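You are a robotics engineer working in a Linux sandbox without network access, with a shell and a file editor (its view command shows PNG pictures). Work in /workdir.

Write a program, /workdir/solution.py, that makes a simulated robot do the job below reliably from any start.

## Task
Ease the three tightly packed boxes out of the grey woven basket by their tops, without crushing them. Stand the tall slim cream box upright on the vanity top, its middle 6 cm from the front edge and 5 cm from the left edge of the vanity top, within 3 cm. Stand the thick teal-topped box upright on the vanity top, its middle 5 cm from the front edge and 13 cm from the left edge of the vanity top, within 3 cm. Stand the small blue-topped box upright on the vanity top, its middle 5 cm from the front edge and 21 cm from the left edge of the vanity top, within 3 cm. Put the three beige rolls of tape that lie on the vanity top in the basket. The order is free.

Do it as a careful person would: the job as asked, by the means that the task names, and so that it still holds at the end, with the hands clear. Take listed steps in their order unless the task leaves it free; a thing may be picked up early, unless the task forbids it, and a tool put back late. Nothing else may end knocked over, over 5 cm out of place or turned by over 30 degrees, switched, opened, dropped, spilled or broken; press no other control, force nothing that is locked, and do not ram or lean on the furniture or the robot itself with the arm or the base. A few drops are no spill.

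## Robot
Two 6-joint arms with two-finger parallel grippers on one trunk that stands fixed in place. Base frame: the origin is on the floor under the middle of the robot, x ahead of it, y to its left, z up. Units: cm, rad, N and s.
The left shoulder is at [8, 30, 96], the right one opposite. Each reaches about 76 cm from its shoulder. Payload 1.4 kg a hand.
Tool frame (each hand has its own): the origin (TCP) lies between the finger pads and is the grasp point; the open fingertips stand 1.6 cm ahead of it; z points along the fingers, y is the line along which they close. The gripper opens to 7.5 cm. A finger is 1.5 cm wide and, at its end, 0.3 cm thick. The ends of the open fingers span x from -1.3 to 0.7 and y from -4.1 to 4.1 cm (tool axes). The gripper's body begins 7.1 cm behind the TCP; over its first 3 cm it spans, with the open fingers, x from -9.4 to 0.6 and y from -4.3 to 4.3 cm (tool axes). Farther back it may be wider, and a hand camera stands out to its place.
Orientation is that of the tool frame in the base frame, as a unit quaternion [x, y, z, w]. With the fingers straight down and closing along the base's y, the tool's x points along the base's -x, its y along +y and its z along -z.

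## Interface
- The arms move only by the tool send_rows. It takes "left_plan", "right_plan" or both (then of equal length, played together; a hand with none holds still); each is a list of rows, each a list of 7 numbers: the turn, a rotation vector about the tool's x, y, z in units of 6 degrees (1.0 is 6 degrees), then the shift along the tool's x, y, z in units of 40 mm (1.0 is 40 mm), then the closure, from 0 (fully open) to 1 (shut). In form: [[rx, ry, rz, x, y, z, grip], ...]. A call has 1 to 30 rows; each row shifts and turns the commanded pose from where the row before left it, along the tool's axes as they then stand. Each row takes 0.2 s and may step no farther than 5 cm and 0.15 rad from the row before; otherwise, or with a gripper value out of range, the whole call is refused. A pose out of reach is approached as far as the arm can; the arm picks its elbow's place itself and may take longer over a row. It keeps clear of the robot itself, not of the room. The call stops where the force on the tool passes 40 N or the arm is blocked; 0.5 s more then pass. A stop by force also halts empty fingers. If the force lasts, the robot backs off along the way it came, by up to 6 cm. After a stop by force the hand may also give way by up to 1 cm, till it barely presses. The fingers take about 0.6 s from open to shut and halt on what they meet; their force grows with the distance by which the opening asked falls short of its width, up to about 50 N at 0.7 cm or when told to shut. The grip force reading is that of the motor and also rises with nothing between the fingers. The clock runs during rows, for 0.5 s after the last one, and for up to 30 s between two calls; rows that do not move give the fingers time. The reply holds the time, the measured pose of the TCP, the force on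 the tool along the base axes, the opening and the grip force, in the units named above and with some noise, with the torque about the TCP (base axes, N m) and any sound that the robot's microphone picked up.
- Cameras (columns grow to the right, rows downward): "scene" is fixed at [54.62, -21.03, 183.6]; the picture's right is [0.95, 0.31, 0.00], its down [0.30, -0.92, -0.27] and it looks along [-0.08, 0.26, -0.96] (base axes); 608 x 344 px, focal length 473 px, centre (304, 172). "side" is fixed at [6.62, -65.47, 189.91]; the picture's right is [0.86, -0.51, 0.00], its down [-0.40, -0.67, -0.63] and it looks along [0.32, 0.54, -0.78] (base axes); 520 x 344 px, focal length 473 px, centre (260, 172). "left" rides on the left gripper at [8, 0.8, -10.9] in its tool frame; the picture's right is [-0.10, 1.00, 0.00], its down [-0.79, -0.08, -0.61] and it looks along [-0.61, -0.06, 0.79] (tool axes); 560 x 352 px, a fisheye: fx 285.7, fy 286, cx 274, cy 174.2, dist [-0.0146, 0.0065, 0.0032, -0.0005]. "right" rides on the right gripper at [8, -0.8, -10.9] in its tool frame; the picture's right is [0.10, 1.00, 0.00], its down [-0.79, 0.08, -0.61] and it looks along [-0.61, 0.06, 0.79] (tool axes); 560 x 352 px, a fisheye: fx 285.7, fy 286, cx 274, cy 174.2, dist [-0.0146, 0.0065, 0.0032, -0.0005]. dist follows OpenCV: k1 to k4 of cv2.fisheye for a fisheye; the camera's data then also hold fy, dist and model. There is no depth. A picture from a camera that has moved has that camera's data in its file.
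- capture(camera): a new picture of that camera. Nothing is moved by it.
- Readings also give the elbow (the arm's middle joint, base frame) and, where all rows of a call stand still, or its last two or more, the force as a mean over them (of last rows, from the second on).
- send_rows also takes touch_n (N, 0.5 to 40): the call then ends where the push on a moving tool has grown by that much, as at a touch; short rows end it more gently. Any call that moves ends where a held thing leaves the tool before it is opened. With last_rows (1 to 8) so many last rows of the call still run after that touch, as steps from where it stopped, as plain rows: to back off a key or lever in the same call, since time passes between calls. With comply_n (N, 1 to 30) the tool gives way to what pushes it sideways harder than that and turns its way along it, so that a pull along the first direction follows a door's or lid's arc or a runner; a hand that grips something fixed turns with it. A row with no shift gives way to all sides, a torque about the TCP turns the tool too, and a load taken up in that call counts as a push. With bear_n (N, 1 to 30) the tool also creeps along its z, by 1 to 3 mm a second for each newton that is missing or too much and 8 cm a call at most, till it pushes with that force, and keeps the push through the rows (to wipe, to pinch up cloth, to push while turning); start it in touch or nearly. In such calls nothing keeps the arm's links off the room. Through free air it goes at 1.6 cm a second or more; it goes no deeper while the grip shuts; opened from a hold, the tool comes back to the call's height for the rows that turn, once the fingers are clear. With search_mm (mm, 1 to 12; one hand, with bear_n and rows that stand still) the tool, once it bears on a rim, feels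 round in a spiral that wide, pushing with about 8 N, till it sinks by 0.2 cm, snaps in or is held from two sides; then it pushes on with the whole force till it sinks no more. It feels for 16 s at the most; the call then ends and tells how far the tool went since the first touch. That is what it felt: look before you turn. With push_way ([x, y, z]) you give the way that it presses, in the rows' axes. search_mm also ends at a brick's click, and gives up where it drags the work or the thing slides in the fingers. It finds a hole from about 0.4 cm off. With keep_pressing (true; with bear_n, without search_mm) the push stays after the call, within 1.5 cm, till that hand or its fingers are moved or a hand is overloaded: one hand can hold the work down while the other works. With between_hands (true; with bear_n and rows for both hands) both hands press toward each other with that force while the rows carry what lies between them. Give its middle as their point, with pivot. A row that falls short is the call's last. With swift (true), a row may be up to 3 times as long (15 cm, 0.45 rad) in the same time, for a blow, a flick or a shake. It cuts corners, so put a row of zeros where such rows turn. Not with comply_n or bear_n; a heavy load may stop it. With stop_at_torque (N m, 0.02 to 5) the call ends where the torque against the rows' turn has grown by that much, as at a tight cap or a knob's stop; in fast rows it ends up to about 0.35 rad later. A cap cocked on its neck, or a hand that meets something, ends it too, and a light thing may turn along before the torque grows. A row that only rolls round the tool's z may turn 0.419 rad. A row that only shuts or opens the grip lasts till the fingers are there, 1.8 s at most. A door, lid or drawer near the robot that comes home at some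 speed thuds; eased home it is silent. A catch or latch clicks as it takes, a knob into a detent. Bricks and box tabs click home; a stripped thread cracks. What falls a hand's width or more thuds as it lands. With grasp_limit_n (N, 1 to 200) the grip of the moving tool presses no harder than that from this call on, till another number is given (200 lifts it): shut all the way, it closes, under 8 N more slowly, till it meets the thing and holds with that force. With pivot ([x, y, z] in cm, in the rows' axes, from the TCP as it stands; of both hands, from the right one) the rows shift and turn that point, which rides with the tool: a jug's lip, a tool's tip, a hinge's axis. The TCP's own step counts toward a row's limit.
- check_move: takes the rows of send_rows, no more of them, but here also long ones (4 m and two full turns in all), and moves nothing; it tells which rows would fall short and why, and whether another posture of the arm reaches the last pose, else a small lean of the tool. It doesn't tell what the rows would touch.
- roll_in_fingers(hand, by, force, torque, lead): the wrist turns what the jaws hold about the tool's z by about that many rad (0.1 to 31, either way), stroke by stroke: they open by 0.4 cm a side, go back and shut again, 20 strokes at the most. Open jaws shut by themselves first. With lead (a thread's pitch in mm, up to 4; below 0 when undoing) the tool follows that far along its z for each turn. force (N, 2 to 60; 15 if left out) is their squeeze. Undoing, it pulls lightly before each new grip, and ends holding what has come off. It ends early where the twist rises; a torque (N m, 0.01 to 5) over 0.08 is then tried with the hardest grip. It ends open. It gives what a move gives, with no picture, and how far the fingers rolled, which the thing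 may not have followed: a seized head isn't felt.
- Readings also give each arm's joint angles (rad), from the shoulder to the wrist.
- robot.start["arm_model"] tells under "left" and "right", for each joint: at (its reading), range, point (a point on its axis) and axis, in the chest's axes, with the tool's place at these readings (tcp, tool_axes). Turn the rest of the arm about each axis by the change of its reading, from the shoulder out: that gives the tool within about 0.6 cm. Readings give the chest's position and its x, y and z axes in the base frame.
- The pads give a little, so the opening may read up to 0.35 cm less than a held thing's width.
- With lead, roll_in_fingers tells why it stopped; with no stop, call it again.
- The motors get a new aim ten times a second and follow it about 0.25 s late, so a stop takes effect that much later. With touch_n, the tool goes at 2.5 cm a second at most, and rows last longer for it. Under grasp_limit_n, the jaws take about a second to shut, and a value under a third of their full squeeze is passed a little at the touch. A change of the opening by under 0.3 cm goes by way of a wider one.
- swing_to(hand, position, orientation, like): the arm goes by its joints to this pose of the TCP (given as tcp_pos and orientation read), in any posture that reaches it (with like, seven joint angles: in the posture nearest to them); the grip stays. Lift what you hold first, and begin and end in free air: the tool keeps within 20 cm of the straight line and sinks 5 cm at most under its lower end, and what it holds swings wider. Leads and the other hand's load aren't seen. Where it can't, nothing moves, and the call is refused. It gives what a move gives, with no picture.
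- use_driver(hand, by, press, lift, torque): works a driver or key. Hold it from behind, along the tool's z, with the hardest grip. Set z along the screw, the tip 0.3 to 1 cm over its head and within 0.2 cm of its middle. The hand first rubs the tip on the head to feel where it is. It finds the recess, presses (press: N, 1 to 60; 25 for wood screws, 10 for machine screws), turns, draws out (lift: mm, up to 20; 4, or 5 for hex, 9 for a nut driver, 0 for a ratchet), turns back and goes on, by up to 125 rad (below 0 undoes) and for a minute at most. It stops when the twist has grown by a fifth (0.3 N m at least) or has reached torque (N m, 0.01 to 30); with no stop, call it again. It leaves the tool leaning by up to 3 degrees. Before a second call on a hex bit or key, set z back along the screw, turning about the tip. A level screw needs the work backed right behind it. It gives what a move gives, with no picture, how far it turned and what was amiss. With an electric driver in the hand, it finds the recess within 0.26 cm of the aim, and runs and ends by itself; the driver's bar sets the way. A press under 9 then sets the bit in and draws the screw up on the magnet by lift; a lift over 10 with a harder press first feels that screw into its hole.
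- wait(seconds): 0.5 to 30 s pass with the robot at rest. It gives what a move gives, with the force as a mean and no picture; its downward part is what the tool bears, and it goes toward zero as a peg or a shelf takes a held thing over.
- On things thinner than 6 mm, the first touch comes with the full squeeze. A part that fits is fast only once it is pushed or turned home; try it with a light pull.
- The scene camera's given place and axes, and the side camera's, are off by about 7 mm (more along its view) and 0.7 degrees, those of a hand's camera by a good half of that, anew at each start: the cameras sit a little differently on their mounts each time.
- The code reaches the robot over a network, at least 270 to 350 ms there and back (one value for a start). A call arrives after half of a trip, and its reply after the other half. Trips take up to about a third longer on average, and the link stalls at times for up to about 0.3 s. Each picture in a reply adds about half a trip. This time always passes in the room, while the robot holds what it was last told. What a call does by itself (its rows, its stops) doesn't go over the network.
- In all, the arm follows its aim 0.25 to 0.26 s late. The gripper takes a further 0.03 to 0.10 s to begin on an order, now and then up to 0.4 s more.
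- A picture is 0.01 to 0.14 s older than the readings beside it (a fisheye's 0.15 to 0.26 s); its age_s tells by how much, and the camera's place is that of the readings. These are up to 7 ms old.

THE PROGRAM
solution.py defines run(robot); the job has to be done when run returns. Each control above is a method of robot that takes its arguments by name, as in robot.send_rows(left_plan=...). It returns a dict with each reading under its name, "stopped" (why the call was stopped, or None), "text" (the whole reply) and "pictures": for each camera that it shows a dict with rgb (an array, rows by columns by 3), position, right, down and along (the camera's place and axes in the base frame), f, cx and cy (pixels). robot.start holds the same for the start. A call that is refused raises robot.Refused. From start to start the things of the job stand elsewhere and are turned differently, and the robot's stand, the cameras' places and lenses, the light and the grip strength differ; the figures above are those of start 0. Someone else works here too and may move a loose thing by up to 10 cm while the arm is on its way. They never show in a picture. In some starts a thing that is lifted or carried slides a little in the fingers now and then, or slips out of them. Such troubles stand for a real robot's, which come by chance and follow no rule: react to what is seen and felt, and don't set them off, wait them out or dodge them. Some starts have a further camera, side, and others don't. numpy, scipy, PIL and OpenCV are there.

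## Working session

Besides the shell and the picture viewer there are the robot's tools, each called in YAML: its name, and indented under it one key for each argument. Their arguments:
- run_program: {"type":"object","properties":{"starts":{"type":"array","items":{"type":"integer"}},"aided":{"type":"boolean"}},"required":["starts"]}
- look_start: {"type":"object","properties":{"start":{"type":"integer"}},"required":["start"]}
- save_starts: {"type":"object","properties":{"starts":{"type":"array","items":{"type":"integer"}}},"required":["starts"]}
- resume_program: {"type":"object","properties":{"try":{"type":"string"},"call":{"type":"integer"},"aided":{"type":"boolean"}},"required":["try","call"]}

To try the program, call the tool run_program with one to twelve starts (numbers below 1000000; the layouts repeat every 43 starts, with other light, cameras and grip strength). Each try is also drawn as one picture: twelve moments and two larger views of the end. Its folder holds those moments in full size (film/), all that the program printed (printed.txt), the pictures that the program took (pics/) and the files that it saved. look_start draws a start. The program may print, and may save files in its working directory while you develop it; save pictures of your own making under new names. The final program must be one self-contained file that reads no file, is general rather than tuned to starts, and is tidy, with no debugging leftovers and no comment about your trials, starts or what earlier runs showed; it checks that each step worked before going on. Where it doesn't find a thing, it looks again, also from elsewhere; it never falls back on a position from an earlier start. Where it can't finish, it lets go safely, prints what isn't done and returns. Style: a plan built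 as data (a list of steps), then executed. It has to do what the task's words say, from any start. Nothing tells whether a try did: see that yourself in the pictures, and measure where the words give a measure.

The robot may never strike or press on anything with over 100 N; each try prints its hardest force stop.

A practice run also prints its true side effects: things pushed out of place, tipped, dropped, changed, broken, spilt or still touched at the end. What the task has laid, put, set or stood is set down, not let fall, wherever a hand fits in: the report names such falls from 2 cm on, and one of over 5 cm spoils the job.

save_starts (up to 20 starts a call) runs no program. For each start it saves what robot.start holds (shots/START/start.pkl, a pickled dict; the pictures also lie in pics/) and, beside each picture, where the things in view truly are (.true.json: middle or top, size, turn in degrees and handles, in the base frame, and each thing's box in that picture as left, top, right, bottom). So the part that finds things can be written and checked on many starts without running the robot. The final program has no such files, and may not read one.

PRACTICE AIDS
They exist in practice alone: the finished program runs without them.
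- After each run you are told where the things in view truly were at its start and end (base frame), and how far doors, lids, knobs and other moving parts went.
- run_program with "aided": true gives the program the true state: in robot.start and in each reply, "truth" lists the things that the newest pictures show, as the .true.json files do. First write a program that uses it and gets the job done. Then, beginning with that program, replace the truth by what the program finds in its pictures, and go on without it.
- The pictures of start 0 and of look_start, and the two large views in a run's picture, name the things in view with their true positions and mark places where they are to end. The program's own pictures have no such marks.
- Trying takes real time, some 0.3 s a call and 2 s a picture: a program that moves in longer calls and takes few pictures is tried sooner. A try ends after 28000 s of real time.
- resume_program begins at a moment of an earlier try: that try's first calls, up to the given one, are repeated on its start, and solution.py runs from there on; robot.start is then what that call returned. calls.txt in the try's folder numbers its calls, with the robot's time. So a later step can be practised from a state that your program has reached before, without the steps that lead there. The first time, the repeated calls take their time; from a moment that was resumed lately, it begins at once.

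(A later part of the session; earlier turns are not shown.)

```bash
cd /workdir; cat src/e_job.py
```

```text
# ---------------------------------------------------------------- choosing grasps and places

CRAMPED = -0.9   # a grasp with less room than this is not tried


def heading_of(box):
    return (np.degrees(box.yaw) + 90) % 180 - 90


def box_grasp(box, tilt, ahead, depth):
    return grasp_pose(box, heading_of(box), tilt, ahead, box.top - depth)


def roll_grasp(roll, heading, tilt):
    return grasp_pose(roll, heading, tilt, 0.2, TOP + (1.5 if roll.on_edge else 0.35))


def plan_place(world, box, goal, wish, yaw):
    """The box at the free place nearest to the wish, well within the goal's tolerance."""
    spots = level_lattice(2.0, 0.1) + [*goal, TOP + box.half[2]]
    spots = spots[np.linalg.norm(spots[:, :2] - goal, axis=1) < 2.0]
    for spot in spots[np.argsort(np.linalg.norm(spots[:, :2] - wish, axis=1))]:
        target = box.at(spot, about(2, yaw + box.yaw - np.radians(heading_of(box))))
        if world.without(box.name).clearance(target.place(target.skin())).min() > 0.5:
            return target
    raise Trouble(f"the place for the {box.name} is taken")


def plan_rest(hand, world):
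    """The held thing at a near and roomy place on the vanity top where the hand can put it down."""
    load = hand.load
    upright = load.standing(TOP)
    spots = world.on_top(level_lattice(18, 0.8) + upright.pos)
    spots = spots[spots[:, 0] > world.front + max(2.7, load.half[0])]
    spots = spots[world.clearance(spots) > load.half[1]]
    best = (-np.inf, None)
    for angle in np.arange(-3, 4) * 0.25:
        turned = upright.at(upright.pos, about(2, angle) @ upright.R)
        p, R = carried(hand.pose, load, turned)
        p, R = p + spots - upright.pos, np.tile(R, (len(spots), 1, 1))
        usable = hand.reaches(p, R, 1.5) & hand.reaches(p + 3 * UP, R, 0.5)
        spare = room(hand, world, p[usable] + 1.2 * UP, R[usable], hand.gap + 0.9, hand.held)
        for spot, free in zip(spots[usable][spare > 0], spare[spare > 0]):
            score = min(free, 0.9) - 0.05 * np.linalg.norm(spot - upright.pos) - 0.3 * abs(angle)
            best = max(best, (score, turned.at(spot)), key=lambda pair: pair[0])
    if best[1] is None:
        raise Trouble(f"there is no place to put the {load.name} down")
    return best[1]


def plan_box(hand, world, box, target):
    """A grasp at the box's top that suits both taking it and setting it down, and the slope to come in on."""
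    others, width = world.without(box.name), 2 * box.half[1]
    lift = UP * (world["basket"].top + 3.0 - box.foot if world.in_basket(box) else 2.0)
    best = (-np.inf, None, None)
    choices = itertools.product(range(45, 91, 3), (1.5, 0.5, -0.7, -1.9), (4.0, 3.0, 2.0, 1.1), (42, 62))
    for tilt, ahead, depth, slope in choices:
        grasp = box_grasp(box, tilt, ahead, depth)
        place = carried(grasp, box, target)
        taking = stack([backed(grasp, distance, slope) for distance in (0, 2.5, 5.0, 7.5)])
        leaving = stack([backed(place, distance, 45) for distance in (0, 2.5, 5.5)])
        slack = STRETCH - hand.joints(*stack([shifted(grasp, lift)]))[1][0]
        if slack < -0.7 or not hand.reaches(*join([taking, leaving, stack([shifted(place, 3 * UP)])]), 0.5).all():
            continue
        spare = min(room(hand, others, *taking, width + 1.3).min(), room(hand, others, *leaving, width + 0.9).min(),
                    box.distance(grasp[0] + BODY[:, :3] @ grasp[1].T).min() - 0.8)
        score = (3 * min(spare, 0.0) + 0.4 * min(spare, 0.7) + 0.15 * min(slack, 0.8) + 0.08 * min(slack, 2.5)
                 + 0.15 * depth + 0.12 * min(ahead, 0.5) - 0.003 * tilt - 0.002 * slope)
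        best = max(best, (score, spare, ((tilt, ahead, depth), slope)), key=lambda choice: choice[0])
    if best[1] is None or best[1] < CRAMPED:
        raise Trouble(f"there is no way to grasp the {box.name}")
    return best[2]


def plan_roll(hand, world, roll, tried):
    """How much room the best grasp of the roll has, and its heading and tilt. Grasps like those tried come last."""
    choices = np.array(list(itertools.product(range(-60, 41, 5), range(20, 76, 5)))) * [SIGN[hand.side], 1]
    if roll.on_edge:
        choices = choices[np.abs((choices[:, 0] - np.degrees(roll.yaw) + 45) % 90 - 45) < 8]
    grasps = [roll_grasp(roll, *choice) for choice in choices]
    ways = [stack([backed(grasp, distance, 65) for grasp in grasps]) for distance in (0, 2.5, 5.5)]
    usable = np.all([hand.reaches(*way, 0.5) for way in ways], 0)
    if not usable.any():
        return -np.inf, None
    choices = choices[usable]
    spare = np.min([room(hand, world.without(roll.name), p[usable], R[usable], 6.3, low=True) for p, R in ways], 0)
    cost = np.abs(choices - [-10 * SIGN[hand.side], 50]) @ [0.002, 0.006]
    cost += 0.6 * np.maximum(hand.joints(*ways[0])[1][usable] - STEADY, 0)
    for choice in tried:
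        cost += 0.3 * (np.linalg.norm(choices - choice, axis=1) < 12)
    best = np.argmax(np.minimum(spare, 1.0) - cost)
    return spare[best], choices[best]


def plan_drop(hand, world, held, earlier):
    """The lowest pose in the basket that the hand can get to with the roll, and the pose above it to begin at."""
    basket = world["basket"]
    spots = basket.place(lattice((1.7, 0.85), (2.4, 0.6), (0, 1)))
    R = np.array([aim(heading, tilt) for heading in range(-20, 51, 5) for tilt in range(30, 86, 4)])
    spots, R = np.repeat(spots, len(R), 0), np.tile(R, (len(spots), 1, 1))
    p = spots - R @ held.pos
    near = hand.reaches(p + 4 * UP, R, 0.2)
    spots, p, R = spots[near], p[near], R[near]
    to_heap = basket.pos[2] - TOP - 1.8 - 1.4 * len(earlier)
    sink = np.minimum(headroom(hand, world, p, R, held.width() + 0.75, held), to_heap)
    p = p - sink[:, None] * UP
    slant = np.arccos(np.abs((R @ held.R)[:, 2, 2]).clip(0, 1))
    over_rim = np.maximum(2.6, 1.8 + held.half[0] * np.sin(slant))
    above = p + np.maximum(2.0, basket.half[2] + sink + over_rim)[:, None] * UP
    stretch = np.maximum(hand.joints(p, R)[1], hand.joints(above, R)[1])
    cost = 1.5 * slant - sink + 0.1 * np.linalg.norm(spots - basket.pos, axis=1) + 0.5 * np.maximum(stretch - STEADY, 0)
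    for before in earlier:
        cost += 0.2 * np.maximum(0, 4 - np.linalg.norm(spots[:, :2] - before.pos[:2], axis=1))
    cost[~(hand.reaches(p, R, 0.5) & hand.reaches(above, R, 0.5))] = np.inf
    if not np.isfinite(cost).any():
        raise Trouble("the hand cannot get to the basket")
    best = cost.argmin()
    return (p[best], R[best]), (above[best], R[best])


def release_height(hand, world):
    """How low the hand can bring a roll in the basket."""
    roll = model("roll")
    p, R = roll_grasp(roll, 0, 55)
    try:
        return plan_drop(hand, world, roll.at((roll.pos - p) @ R, R.T), [])[0][0][2]
    except Trouble:
        return np.inf


# ---------------------------------------------------------------- the work

GRIP_FORCE = {"cream": 15, "teal": 17, "blue": 12, "roll": 15}   # N: firm, and far from what dents a box
SEEN = 0.25   # how well a thing's edges must match in the hand's picture for it to count as seen
REST = {"left": (np.array([28.0, 30.0, 100.0]), aim(0, 5)), "right": (np.array([28.0, -40.0, 96.0]), aim(0, 0))}


class Job:
    """The robot and what it knows of the scene."""

    def __init__(self, robot):
        self.robot = robot
        self.hands = {side: Hand(robot, side) for side in SIGN}
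        self.hand = self.hands["left"]   # the one at work
        self.cameras = {name: None for name in ("scene", "side") if name in robot.start["pictures"]}
        self.world = None
        self.origin = None    # the held thing as it stood before it was taken
        self.stowed = {}      # each roll in the basket, as it was let go
        self.tried = {}       # the grasps that each hand has tried on each roll

    # ---- seeing

    def fixed_view(self, camera):
        view = View(self.robot.capture(camera=camera)["pictures"][camera])
        view.pose = self.cameras[camera] or view.pose
        for hand in self.hands.values():
            mask_arm(view, hand)
        return view

    def fixed_views(self):
        return [self.fixed_view(camera) for camera in self.cameras]

    def hand_view(self):
        hand = self.hand
        view = View(hand.still_picture())
        if not hand.sightings:
            hand.mount = find_mount(view, hand.side)
        mask_hand(view, hand)
        view.pose = camera_pose(hand)
        return view

    def look(self, target=None):
        """Look with the hand's camera. Gives the view; fails if the target should show in it and does not."""
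        view, world = self.hand_view(), self.world
        if self.hand.held:
            register_load(self.hand, view, world)
        scores = register(self.hand, view, list(world), [world.vanity], target)
        if scores.get(target, 1) < SEEN and view.visible(world[target], [*world, world.vanity])[2] > 0.25:
            raise Trouble(f"the {target} is not where it should be")
        return view

    def outlooks(self):
        """Views to find the basket in: the fixed cameras', then the hand's from several places."""
        for camera in self.cameras:
            yield self.fixed_view(camera)
        for y in (20.0, 5.0, -10.0):
            self.hand.move((np.array([34.0, y, 112.0]), aim(0, 30)), speed=3)
            yield self.hand_view()

    def go_to_lookout(self, basket, aside):
        """Take the open hand to where its camera has the basket, the things around it and the front edge in view."""
        heading = 0 if self.hand.side == "left" else 15
        x, y, _ = basket.pos + about(2, np.radians(heading)) @ [-24.5, aside - 3, 0]
        spot = np.array([min(x, 50), y, 105] if self.world is None else [min(x, self.world.front - 11), y, 107])
        poses = [(spot - down * UP, aim(heading, 39 + 3 * down)) for down in range(8)]
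        pose = poses[self.hand.reaches(*stack(poses), 1.0).argmax()]
        if self.world is None:
            self.hand.move(pose, speed=3)
        else:
            self.travel(pose)
        self.hand.open_to(OPEN)

    def take_bearings(self, basket, things):
        """Find out for the first time where the hand truly is. Gives its view."""
        hand = self.hand
        for aside in (0.0, -5.0, -10.0):
            self.go_to_lookout(basket, aside)
            view = self.hand_view()
            first_bearing(hand, view, things)
            scores = register(hand, view, things)
            if sum(score > 0.35 for score in scores.values()) > len(things) / 2:
                return view
            hand.error, hand.sightings = np.zeros(6), []
        raise Trouble("the hand's camera does not show the things where the others do")

    def survey(self):
        """Clear the view, find everything, and bring all the cameras in line with one another."""
        for side, hand in self.hands.items():
            hand.move(REST[side], speed=3)
        for view in self.outlooks():
            score, things = seek_basket(view)
            if score > FOUND["box"]:
                break
        else:
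            raise Trouble("the packed basket is not to be seen")
        basket = things[-1]
        for name in ROLLS:
            score, found = seek([view], [model(name)], things, around(basket.pos, 34))
            if score > FOUND["roll"]:
                things += found
        views = [self.take_bearings(basket, things)]
        for camera in list(self.cameras):
            view = self.fixed_view(camera)
            if bring_in_line(view, things) > 0.3:
                self.cameras[camera] = view.pose
                views.append(view)
            else:
                del self.cameras[camera]
        for aside in (-6.0, -12.0, None):
            score, vanity = seek_vanity(views, things)
            if score > 0.25:
                break
            if aside is None:
                raise Trouble("the edges of the vanity top are not to be seen")
            self.go_to_lookout(basket, aside)
            views.append(self.hand_view())
            register(self.hand, views[-1], things)
        self.world = World(vanity, things, [model(name).at(basket.pos) for name in ROLLS])
        self.update(views)

    def find(self, views, name, near):
        """Search the views for a thing that is not in the model, and put it there. Gives whether it was found."""
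        spots = self.world.on_top(around(near, 34 if name in ROLLS else 15))
        for guess in models(name) if name in self.world.lost else [model(name)]:
            score, (thing,) = seek(views, [guess], self.world, spots)
            if score > FOUND["roll on edge" if thing.on_edge else thing.kind]:
                break
        else:
            return False
        if thing.kind == "box" and self.world.in_basket(thing):
            thing, = best_near(views, [self.world.landed(thing)], self.world, 0.6, 0.1, [-2, 0, 2])[2]
        thing.doubt = 0.6
        self.world = self.world.including(thing)
        return True

    def find_lost(self, views):
        for last in sorted(self.world.lost.values(), key=lambda thing: -thing.half[2]):
            self.find(views, last.name, last.pos)

    def update(self, views):
        """Search the views for what is lost, has moved or has come out of the basket again."""
        self.find_lost(views)
        world = self.world
        gone = [thing for thing in world if is_gone(views, thing, world)]
        if any(thing.kind == "basket" for thing in gone):
            group = sorted(filter(world.in_basket, world), key=lambda thing: -thing.top)
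            score, found = seek(views, group, world, around(group[0].pos, 14))
            if score > FOUND["basket"]:
                world = world.including(*found)
                gone = [thing for thing in world if thing.kind != "basket" and is_gone(views, thing, world)]
        self.world = world.losing(*gone)
        if gone:
            self.find_lost(views)
        for name, roll in list(self.stowed.items())[-1:]:
            if self.find(views, name, roll.pos):
                del self.stowed[name]
        for view in views:
            if view.fisheye is None:
                refine(view, list(self.world))

    def check_scene(self):
        """Look with a fixed camera whether anything has been moved, and follow it. Gives the names of what has."""
        before = self.world
        for camera in list(self.cameras)[:1]:
            view = self.fixed_view(camera)
            if any(is_gone([view], thing, before) for thing in before):
                self.update([view, *map(self.fixed_view, list(self.cameras)[1:])])
            else:
                refine(view, list(before))
        now = self.world.things
        return [thing.name for thing in before
                if thing.name not in now or np.linalg.norm(now[thing.name].pos - thing.pos) > 0.8]

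    def overview(self):
        """Take the hand out of the way and look with all cameras, again if something is lost. Gives the views."""
        self.update(self.fixed_views())
        for aside in (0.0, -9.0):
            self.go_to_lookout(self.world.known["basket"], aside)
            views = [self.look(), *self.fixed_views()]
            self.update(views)
            if not self.world.lost:
                break
        return views

    # ---- handling

    def travel(self, goal, speed=1.6):
        self.hand.move(*route(self.hand, self.world, goal), speed=speed)

    def use(self, side):
        """Let that hand take over, the other one drawing back."""
        if side != self.hand.side:
            self.travel(REST[self.hand.side])
            self.hand = self.hands[side]
        if not self.hand.sightings:
            self.take_bearings(self.world["basket"], list(self.world))

    def close_in(self, name, grasp_of, gap, slope):
        """Go to the grasp, looking on the way and following the thing as it is seen."""
        hand = self.hand
        self.travel(backed(grasp_of(self.world[name]), 7.5, slope))
        hand.open_to(gap)
        if moved := self.check_scene():
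            raise Trouble(f"the {moved[0]} has moved")
        for distance in (7.5, 3.0, 0.0):
            for _ in range(4):
                free = hand.settle(backed(grasp_of(self.world[name]), distance, slope), 0.12 + 0.05 * distance)
                self.look(name)
                off = backed(grasp_of(self.world[name]), distance, slope)[0] - hand.pose[0]
                if np.linalg.norm(off) < (0.25 if free else 0.65) + 0.1 * distance:
                    break

    def take(self, name):
        hand, thing = self.hand, self.world[name]
        held, gap, hand.empty_sag = hand.in_tool_frame(thing), hand.gap, hand.sag
        with contextlib.suppress(Trouble):   # after a stop too, the opening tells whether the fingers have it
            hand.shut(GRIP_FORCE[name.split()[0]])
        if abs(hand.gap - held.width() + 0.15) > 0.55:
            hand.open_to(gap)
            raise Trouble(f"the fingers missed the {name}")
        hand.held, self.origin = held, thing
        hand.held.pos[1] = 0.0
        if self.world.in_basket(thing):
            for other in filter(self.world.in_basket, self.world):
                other.doubt = 0.6
        self.world = self.world.without(name)

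    def take_roll(self, name):
        hand = self.hand
        tried = self.tried.setdefault((hand.side, name), [])
        spare, grasp = plan_roll(hand, self.world, self.world[name], tried)
        if spare < CRAMPED:
            raise Trouble(f"there is no way to grasp the {name}")
        tried.append(grasp)
        self.close_in(name, lambda roll: roll_grasp(roll, *grasp), 6.3 + np.clip(spare - 0.4, 0, 0.8), 65)
        self.take(name)
        hand.move(backed(hand.pose, 4.0, 75), speed=1.0)

    def holds(self):
        return self.hand.held is not None and self.hand.gap > self.hand.held.width() - 0.8

    def check_hold(self):
        if not self.holds():
            raise Trouble(f"the {self.origin.name} slipped out")

    def grasp_depth(self):
        return self.hand.load.top - (self.hand.pose[0] + self.hand.pose[1] @ TIP)[2]

    def lift_out(self):
        """Ease the held box up, nearer too where the arm is short, till it is well over the rim. Draw it back."""
        hand, basket, depth = self.hand, self.world["basket"], self.grasp_depth()
        axis = np.abs(basket.R[0]).argmax()
        back = -basket.R[:, axis] * np.sign(basket.R[0, axis])
        p, R = hand.pose
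        hand.move((p + 1.3 * UP, R), speed=0.8)
        for _ in range(7):
            load, p[2] = hand.load, hand.pose[0][2]
            to_front = (basket.pos - load.pos) @ back + basket.half[axis] - load.half[0]
            rise = min(5.5, basket.top + 4.4 - load.foot)
            give = 3.0 if load.foot > basket.top + 0.5 else max(to_front - BASKET_WALL - 0.6, 0.0)
            spots = [p + up * UP + way * back for up in np.arange(rise, 0.6, -0.2)
                     for way in np.arange(0, give + 0.1, 0.25)]
            spot = next((spot for spot in spots if hand.reaches(*stack([(spot, R)]), 0.2)[0]), None)
            if spot is None or rise < 1.0:
                break
            p = spot
            hand.move((p, R), speed=0.8)
            self.check_hold()
            self.look()
            if self.grasp_depth() < 0.5 * depth:
                raise Trouble(f"the {load.name} has slid down in the fingers")
        if hand.load.foot < basket.top + 2.5:
            raise Trouble(f"the {load.name} does not clear the rim")
        options = [shifted(hand.pose, back + 0.3 * UP + side * R[:, 1]) for side in (0, -0.8, 0.8)]
        clear = options[np.argmax(room(hand, self.world, *stack(options), hand.gap, hand.held).round(1))]
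        hand.move(clear, shifted(clear, (to_front + 2 * load.half[0] + 0.2) * back), speed=1.0)
        self.check_hold()
        self.look()

    def set_down(self, choose_place):
        """Bring the held thing over a place that is still free when it gets there, stand it there and let go."""
        hand = self.hand
        for _ in range(3):
            target = choose_place()
            self.travel(shifted(carried(hand.pose, hand.load, target), 3.0 * UP), speed=1.2)
            self.check_hold()
            self.look()
            if not self.check_scene():
                break
        self.travel(shifted(carried(hand.pose, hand.load, target), UP), speed=1.2)
        self.check_hold()
        self.look()
        self.lower(carried(hand.pose, hand.load, target))

    def lower(self, place):
        """Go down in small steps, to the place and if need be farther, till the hand is held up. Then let go."""
        hand = self.hand
        for height in np.arange(hand.pose[0][2] - place[0][2] - 0.6, -3.5, -0.4):
            if hand.move(shifted(place, height * UP), speed=0.4, free=False)[2] < -0.65:
                break
            self.check_hold()
        else:
            raise Trouble(f"the {self.origin.name} met no ground")
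        hand.sag = hand.empty_sag
        hand.move(hand.pose, free=False)
        self.look()
        self.world = self.world.including(self.world.landed(hand.load))
        hand.let_go(0.9, rows=3)
        self.back_off()

    def back_off(self):
        for slope in (45, 25, 0):
            pose = backed(self.hand.pose, 5.5, slope)
            if self.hand.reaches(*stack([pose]))[0]:
                self.hand.move(pose, speed=1.0)
                break

    def put_down(self):
        """Get rid of what is held without letting it fall: back into its slot if it is still in it, else nearby."""
        hand, load = self.hand, self.hand.load
        if load.kind == "box" and self.world.in_basket(load) and load.foot < self.world["basket"].top + 0.5:
            self.lower(carried(hand.pose, load, self.origin))
            return
        try:
            self.set_down(lambda: plan_rest(hand, self.world))
        except Trouble:
            if not self.holds() or hand.load.pos[0] < self.world.front + 2:
                raise
            self.lower(shifted(hand.pose, (TOP - hand.load.foot) * UP))

    def recover(self):
        """After a trouble: put down what is still held, get clear, and look at everything anew."""
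        hand = self.hand
        if hand.held:
            hand.send([[0.0] * 6 + [hand.closure]] * 2)
        if self.holds():
            self.put_down()
        else:
            if hand.held:
                load, hand.held, hand.sag = hand.load, None, hand.empty_sag
                if load.kind == "roll" and self.world.in_basket(load):
                    self.stowed[load.name] = load
                else:
                    self.world = self.world.losing(self.world.landed(load))
            self.back_off()
        self.overview()

    # ---- the kinds of steps

    def clear_place(self, box, spot):
        """Move aside any roll that has come to lie where the box is to stand."""
        place = Thing("place", "box", 2 * box.half, [*spot, TOP + box.half[2]])
        for roll in self.world:
            if roll.kind == "roll" and place.distance(roll.pos) < roll.half[0]:
                self.take_roll(roll.name)
                self.set_down(lambda: plan_rest(self.hand, self.world.including(place)))

    def stand_box(self, name, goal, wish, yaw):
        self.use("left")
        self.check_scene()
        self.clear_place(self.world[name], wish)
        box = self.world[name]
        grasp, slope = plan_box(self.hand, self.world, box, plan_place(self.world, box, goal, wish, yaw))
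        self.close_in(name, lambda box: box_grasp(box, *grasp), 2 * box.half[1] + 1.3, slope)
        self.take(name)
        if self.world.in_basket(self.origin):
            self.lift_out()
        self.set_down(lambda: plan_place(self.world, self.origin, goal, wish, yaw))
        self.look(name)

    def choose_roll(self):
        """The hand and the roll to go on with: a low release and a roomy grasp count, an earlier failure against."""
        choices = []
        for side, hand in self.hands.items():
            height = release_height(hand, self.world) - 0.7 * (hand is self.hand)
            for name in set(ROLLS) & set(self.world.things) if np.isfinite(height) else ():
                tried = self.tried.get((side, name), [])
                spare, _ = plan_roll(hand, self.world, self.world[name], tried)
                if spare > CRAMPED + 0.1:
                    choices.append((min(spare, 1.5) - 0.6 * height - len(tried), side, name))
        if not choices:
            raise Trouble("there is no roll to be seen that a hand can bring to the basket")
        return max(choices)[1:]

    def stow_roll(self):
        self.check_scene()
        side, name = self.choose_roll()
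        self.use(side)
        self.take_roll(name)
        hand = self.hand
        for _ in range(3):
            self.check_hold()
            self.travel(plan_drop(hand, self.world, hand.held, self.stowed.values())[1])
            self.check_hold()
            self.look()
            if not self.check_scene():
                break
        low, above = plan_drop(hand, self.world, hand.held, self.stowed.values())
        self.travel(above, speed=1.0)
        hand.settle(above, (0.2, 0.2, 0.8))
        hand.move(low, speed=0.7)
        self.check_hold()
        self.stowed[name] = hand.load
        hand.let_go(0.75, rows=2)
        hand.move(above, speed=1.0)
        views = self.overview()
        if name in self.stowed and max(beige_in_basket(view, self.world) for view in views) < 1.0:
            self.world = self.world.losing(self.world.landed(self.stowed.pop(name)))
        if name not in self.stowed:
            raise Trouble(f"the {name} does not show in the basket")


# ---------------------------------------------------------------- the plan

class Stand(NamedTuple):
    """Stand a box that far from the front and left edges; aside and yaw leave room for the hand."""
    box: str
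    front: float
    left: float
    aside: tuple
    yaw: float

    def goal(self, world):
        return np.array([world.front + self.front, world.left - self.left])

    def is_done(self, job):
        box = job.world.things.get(self.box)
        return box is not None and np.linalg.norm(box.pos[:2] - self.goal(job.world)) < 2.4

    def is_ready(self, job):
        return True

    def do(self, job):
        goal = self.goal(job.world)
        job.stand_box(self.box, goal, goal + self.aside, np.radians(self.yaw))

    def __str__(self):
        return f"stand the {self.box} box {self.front} cm from the front edge and {self.left} cm from the left edge"


class Stow(NamedTuple):
    """Put a roll in the basket, to make that many."""
    count: int

    def is_done(self, job):
        return len(job.stowed) >= self.count

    def is_ready(self, job):
        emptied = all(name in job.world.things and not job.world.in_basket(job.world[name]) for name in BOXES)
        return emptied and len(job.stowed) == self.count - 1

    def do(self, job):
        job.stow_roll()

    def __str__(self):
        return f"put roll {self.count} of {len(ROLLS)} in the basket"


PLAN = [Stand("cream", 6, 5, (-1.1, 0.5), 13),
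        Stand("teal", 5, 13, (-0.3, 1.0), 5),
        Stand("blue", 5, 21, (-0.4, 1.2), 0),
        Stow(1), Stow(2), Stow(3)]
TRIES = 6


def recover(job):
    """Get back to a safe and known state, though something may go wrong on the way there too."""
    for _ in range(2):
        try:
            return job.recover()
        except Trouble as trouble:
            print("while recovering:", trouble)
    job.recover()


def execute(job, plan):
    """Do the first step that is still open, again and again, till a last look all round finds none."""
    tries, checked = dict.fromkeys(plan, 0), False
    while True:
        ready = (step for step in plan if tries[step] < TRIES and step.is_ready(job) and not step.is_done(job))
        step = next(ready, None)
        if step is None and checked:
            return
        checked = step is None
        try:
            if step is None:
                job.overview()
            else:
                tries[step] += 1
                step.do(job)
        except Trouble as trouble:
            print(f"{step or 'last look'}: {trouble}")
            recover(job)


def run(robot):
    job = Job(robot)
    try:
        job.survey()
        execute(job, PLAN)
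    except Trouble as trouble:
        print("giving up:", trouble)
    for step in PLAN:
        if job.world is None or not step.is_done(job):
            print("not done:", step)
```

```bash
cd /workdir; cat src/d_find.py
```

```text
# ---------------------------------------------------------------- finding things

# The colour of a thing's top against the picture's usual colour, and how far it may differ:
# brightness, red and blue, as logarithms.
TINTS = {"cream": ((0.6, -0.06, 0.02), (0.3, 0.09, 0.09)),
         "teal": ((0.2, -0.85, 0.14), (0.4, 0.3, 0.12)),
         "blue": ((-0.1, -0.4, 0.55), (0.5, 0.3, 0.25)),
         "roll": ((0.48, 0.02, -0.1), (0.3, 0.08, 0.08)),
         "basket": ((-0.8, -0.12, 0.12), (0.6, 0.1, 0.1))}
# What rises across the top's front edge (the doors are bluer) and across its left edge (the sealant is
# lighter, the tiles are redder): the part of the colour, over what distance either way, and by how much.
BEYOND_THE_TOP = ([(2, 0.5, 0.2)], [(0, 0.3, 0.5), (1, 1.5, 0.15)])
# The least evidence for a thing to count as found, and the most for it to count as gone.
FOUND = {"box": 0.33, "basket": 0.27, "roll": 0.45, "roll on edge": 0.38}
GONE = 0.17


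def model(name):
    """The named thing, standing on the vanity top."""
    kind = "box" if name in BOXES else name.split()[0]
    size = BOXES.get(name, BASKET if kind == "basket" else ROLL)
    return Thing(name, kind, size, [0, 0, TOP + size[2] / 2])


def fallen_rolls(name):
    """The other ways that a roll may come to rest: on its edge, on top of another roll, or leaning on something."""
    roll = model(name)
    leans = [about(2, side) @ about(0, tilt) for side in (0, np.pi) for tilt in np.radians([20, 30, 40, 55, 72])]
    return [roll.resting(TOP, about(0, np.pi / 2)), roll.standing(roll.top), *(roll.resting(TOP, R) for R in leans)]


def likeness(view, thing):
    """From 0 to 1: how much each pixel has the colour of the thing's top."""
    key = thing.name.split()[0]
    if key not in view.likenesses:
        colour, spread = TINTS[key]
        view.likenesses[key] = np.exp(-0.5 * (((view.tint - colour) / spread) ** 2).sum(2)).astype(np.float32)
    return view.likenesses[key]


def marks(thing):
    """Points on the thing's top, and points just off it, in its own frame."""
    x, y, z = thing.half
    a = np.arange(16) * np.pi / 8
    ring = np.c_[np.cos(a), np.sin(a)]
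    if thing.on_edge:
        tread = [(*(x * point), side * z) for point in ring[2:7] for side in (-0.5, 0.5)]
        return np.array(tread), np.insert(ring * (x + 1.3), 1, 0.0, axis=1)
    if thing.kind == "roll":
        on, off = ring * (x + ROLL_HOLE) / 2, np.r_[ring * 0.4 * ROLL_HOLE, ring * (x + 1)]
    else:
        on = lattice((x - 0.5, (x - 0.5) / 3), (y - 0.4, (y - 0.4) / 2))
        off = ring / np.abs(ring).max(1, keepdims=True) * [x + 0.9, y + 0.9]
    return [np.c_[points, np.full(len(points), z)] for points in (on, off)]


def evidence(views, group, others, shifts, colourless=0.2):
    """How much of the things' edges and colours the pictures show at each shift, and how much they could show.

    Edges without the right colour count by the share colourless.
    """
    shown, showable = np.zeros(len(shifts)), 0.0
    for view, thing in itertools.product(views, group):
        blockers = [other for other in [*group, *others] if other.name != thing.name]
        points, directions, share = view.visible(thing, blockers, 3.0)
        if len(points) < 8:
            continue
        normal = view.edges(thing.place(points), directions @ thing.R.T)[1]
        score = view.match(view.pixels(thing.place(points) + shifts[:, None]), normal).mean(1)
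        top = thing.place(marks(thing)[0])
        top = top[view.shows(top, blockers)]
        if len(top) >= 5 and view.pose[0][2] > thing.top + 5:
            colour = sample(likeness(view, thing), view.pixels(top + shifts[:, None])).mean(1)
            score = score * np.clip(colourless + 1.3 * colour, 0, 1)
        elif view.fisheye is None or thing.kind == "roll":
            continue
        shown, showable = shown + share * score, showable + share
    return shown, showable


def best_near(views, group, others, reach, step, turns):
    """Shift the things together, and turn them about the first, to where they fit best.

    Gives a figure to compare fits by, the evidence, and the things.
    """
    shifts = level_lattice(reach, step)
    best = (-np.inf, 0.0, group)
    for spin in about(2, np.radians(turns)):
        turned = [thing.at(group[0].pos + spin @ (thing.pos - group[0].pos), spin @ thing.R) for thing in group]
        shown, showable = evidence(views, turned, others, shifts)
        i = shown.argmax()
        if shown[i] - 0.2 * showable > best[0]:
            best = (shown[i] - 0.2 * showable, shown[i] / (showable + 0.1), [t.at(t.pos + shifts[i]) for t in turned])
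    return best


def around(centre, reach):
    """Spots to search."""
    return level_lattice(reach, 0.6) + centre


def proposals(views, thing, others, spots, count):
    """The poses over these spots at which the pictures have most of the thing's colour and shape."""
    spots = spots * [1, 1, 0] + thing.pos[2] * UP
    for other in others:
        if thing.kind in (other.kind, "roll") and other.top > thing.foot + 0.3:
            inside = box_distance(other.local(spots)[:, :2], other.half[:2] * (0.7 if other.kind == "roll" else 1))
            spots = spots[inside > 0.5 * thing.half[1]]
    spins = about(2, np.radians([0.0] if thing.is_round else np.arange(-90, 90, 15))) @ thing.R
    scores = np.zeros((len(spins), len(spots)))
    for view in views:
        like = likeness(view, thing) * view.free
        for other in others:
            if other.kind == "box":
                cv2.fillConvexPoly(like, cv2.convexHull(view.pixels(other.place(other.skin())).astype(np.int32)), 0.3)
        for i, spin in enumerate(spins):
            for points, weight in zip(marks(thing), (1.0, -0.7)):
                scores[i] += weight * sample(like, view.pixels(spots[:, None] + points @ spin.T)).mean(1)
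    for _ in range(min(count, len(spots))):
        i, j = np.unravel_index(scores.argmax(), scores.shape)
        yield thing.at(spots[j], spins[i])
        scores[:, np.linalg.norm(spots - spots[j], axis=1) < 2.0] = -9


def seek(views, group, others, spots):
    """Search the spots for things that go with the first of them. Gives the evidence and the things."""
    lead, fits = group[0], [(-np.inf, 0.0, group)]
    others = [other for other in others if all(other.name != thing.name for thing in group)]
    for guess in proposals(views, lead, others, spots, 6):
        spin = about(2, (guess.yaw - lead.yaw + np.pi / 2) % np.pi - np.pi / 2)
        moved = [thing.at(guess.pos + spin @ (thing.pos - lead.pos), spin @ thing.R) for thing in group]
        fit = best_near(views, moved, others, 1.6, 0.2, [0.0] if lead.is_round else np.arange(-12, 13, 3.0))
        skin = fit[2][0].place(lead.skin())
        if not lead.is_askew or all(other.distance(skin).min() > -0.5 for other in others):
            fits.append(fit)
    return max(fits, key=lambda fit: fit[0])[1:]


def is_gone(views, thing, others):
    """Whether the pictures show that the thing is not where it is taken to be. A roll may lie in the hand's shadow."""
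    shifts = level_lattice(2.4, 0.15)
    shown, showable = evidence(views, [thing], others, shifts, 0.45 if thing.kind == "roll" else 0.2)
    here = shown[np.linalg.norm(shifts, axis=1) < 0.8].max()
    return showable > 0.4 and here < max(GONE * showable, 0.7 * shown.max())


def beige_in_basket(view, world):
    """How many square cm of the basket's opening have the colour of a roll rather than the basket's."""
    basket, step = world["basket"], 0.3
    x, y, z = basket.half - [1.0, 1.0, BASKET_WALL]
    opening = basket.place(lattice((x, step), (y, step), (0, 1)) + z * UP)
    tint = sample(view.tint, view.pixels(opening[view.shows(opening, world.without("basket"))]))
    from_roll, from_basket = (np.linalg.norm((tint - TINTS[key][0])[:, 1:], axis=1) for key in ("roll", "basket"))
    return step ** 2 * np.sum((from_roll < from_basket) & (tint[:, 0] > -0.3))


def packed(order, teal):
    """The basket with the boxes side by side in it in this order, around the teal one. That comes first."""
    widths = np.array([BOXES[name][1] for name in order]) + 0.25
    across = dict(zip(order, np.cumsum(widths) - widths / 2 - widths.sum() / 2), basket=0.0)
    group = [model(name) for name in ("teal", "cream", "blue", "basket")]
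    heights = {thing.name: thing.half[2] - teal.half[2] - BASKET_WALL * (thing.kind == "basket") for thing in group}
    return [thing.at(teal.place(np.array([0, across[thing.name] - across["teal"], heights[thing.name]])), teal.R)
            for thing in group]


def seek_basket(view):
    """Search all that the arm can reach for the packed basket. Gives the evidence and the things."""
    teal = model("teal")
    teal.pos[2] += BASKET_WALL
    guesses = [best_near([view], [guess], [], 1.6, 0.2, np.arange(-12, 13, 4.0))
               for guess in proposals([view], teal, [], around([62.0, 0.0, TOP], 42), 3)]
    teal = max(guesses, key=lambda fit: fit[0])[2][0]
    fits = [best_near([view], packed(order, teal), [], 3.0, 0.3, np.arange(-90, 90, 6.0))
            for order in itertools.permutations(BOXES)]
    _, score, group = best_near([view], max(fits, key=lambda fit: fit[0])[2], [], 0.6, 0.1, np.arange(-4, 4.1, 1.0))
    return score, group


def vanity_edge(vanity, eye, axis):
    """Points on the outline of the rounded front edge (axis 0) or on the joint with the wall (axis 1)."""
    x, y, z = vanity.half
    if axis == 1:
        return vanity.place(segment([2 - x, y - WALL_JOINT, z], [30 - x, y - WALL_JOINT, z], 0.6)[0])
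    centre = np.array([NOSE - x, NOSE - z])
    to_eye = vanity.local(eye)[::2] - centre
    grazing = np.arctan2(to_eye[1], to_eye[0]) + np.arccos(min(1.0, NOSE / np.linalg.norm(to_eye)))
    nose = centre + NOSE * np.array([np.cos(grazing), np.sin(grazing)])
    return vanity.place(segment([nose[0], y - 50, nose[1]], [nose[0], y - 2, nose[1]], 0.6)[0])


def seek_vanity(views, things):
    """Find the front edge and the joint with the wall by their change of colour. Gives the evidence and the top."""
    spots = np.array([thing.pos for thing in things])
    vanity, scores = vanity_at(spots[:, 0].min() - 7, spots[:, 1].max() + 15), [0.0, 0.0]
    for reach, (axis, outward) in itertools.product((11.0, 2.0), enumerate(np.diag([-1.0, 1.0, 0.0])[:2])):
        shifts = np.arange(-reach, reach, 0.1)[:, None] * outward
        shown, showable = 0.0, 15
        for view in views:
            points = vanity_edge(vanity, view.pose[0], axis) + shifts[:, None]
            free = view.shows(points.reshape(-1, 3), things).reshape(len(shifts), -1)
            free &= (view.pose[0] - points) @ outward > 12 if axis == 0 else True
            for channel, width, rise in BEYOND_THE_TOP[axis]:
                inside, beyond = (sample(view.tint, view.pixels(points + way * outward))[..., channel]
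                                  for way in (-width, width))
                shown = shown + (np.clip((beyond - inside) / rise, -1, 1) * free).sum(1) / len(BEYOND_THE_TOP[axis])
            showable = showable + free.sum(1)
        best = np.argmax(shown / showable)
        vanity, scores[axis] = vanity.at(vanity.pos + shifts[best]), np.max(shown / showable)
    return min(scores), vanity
```

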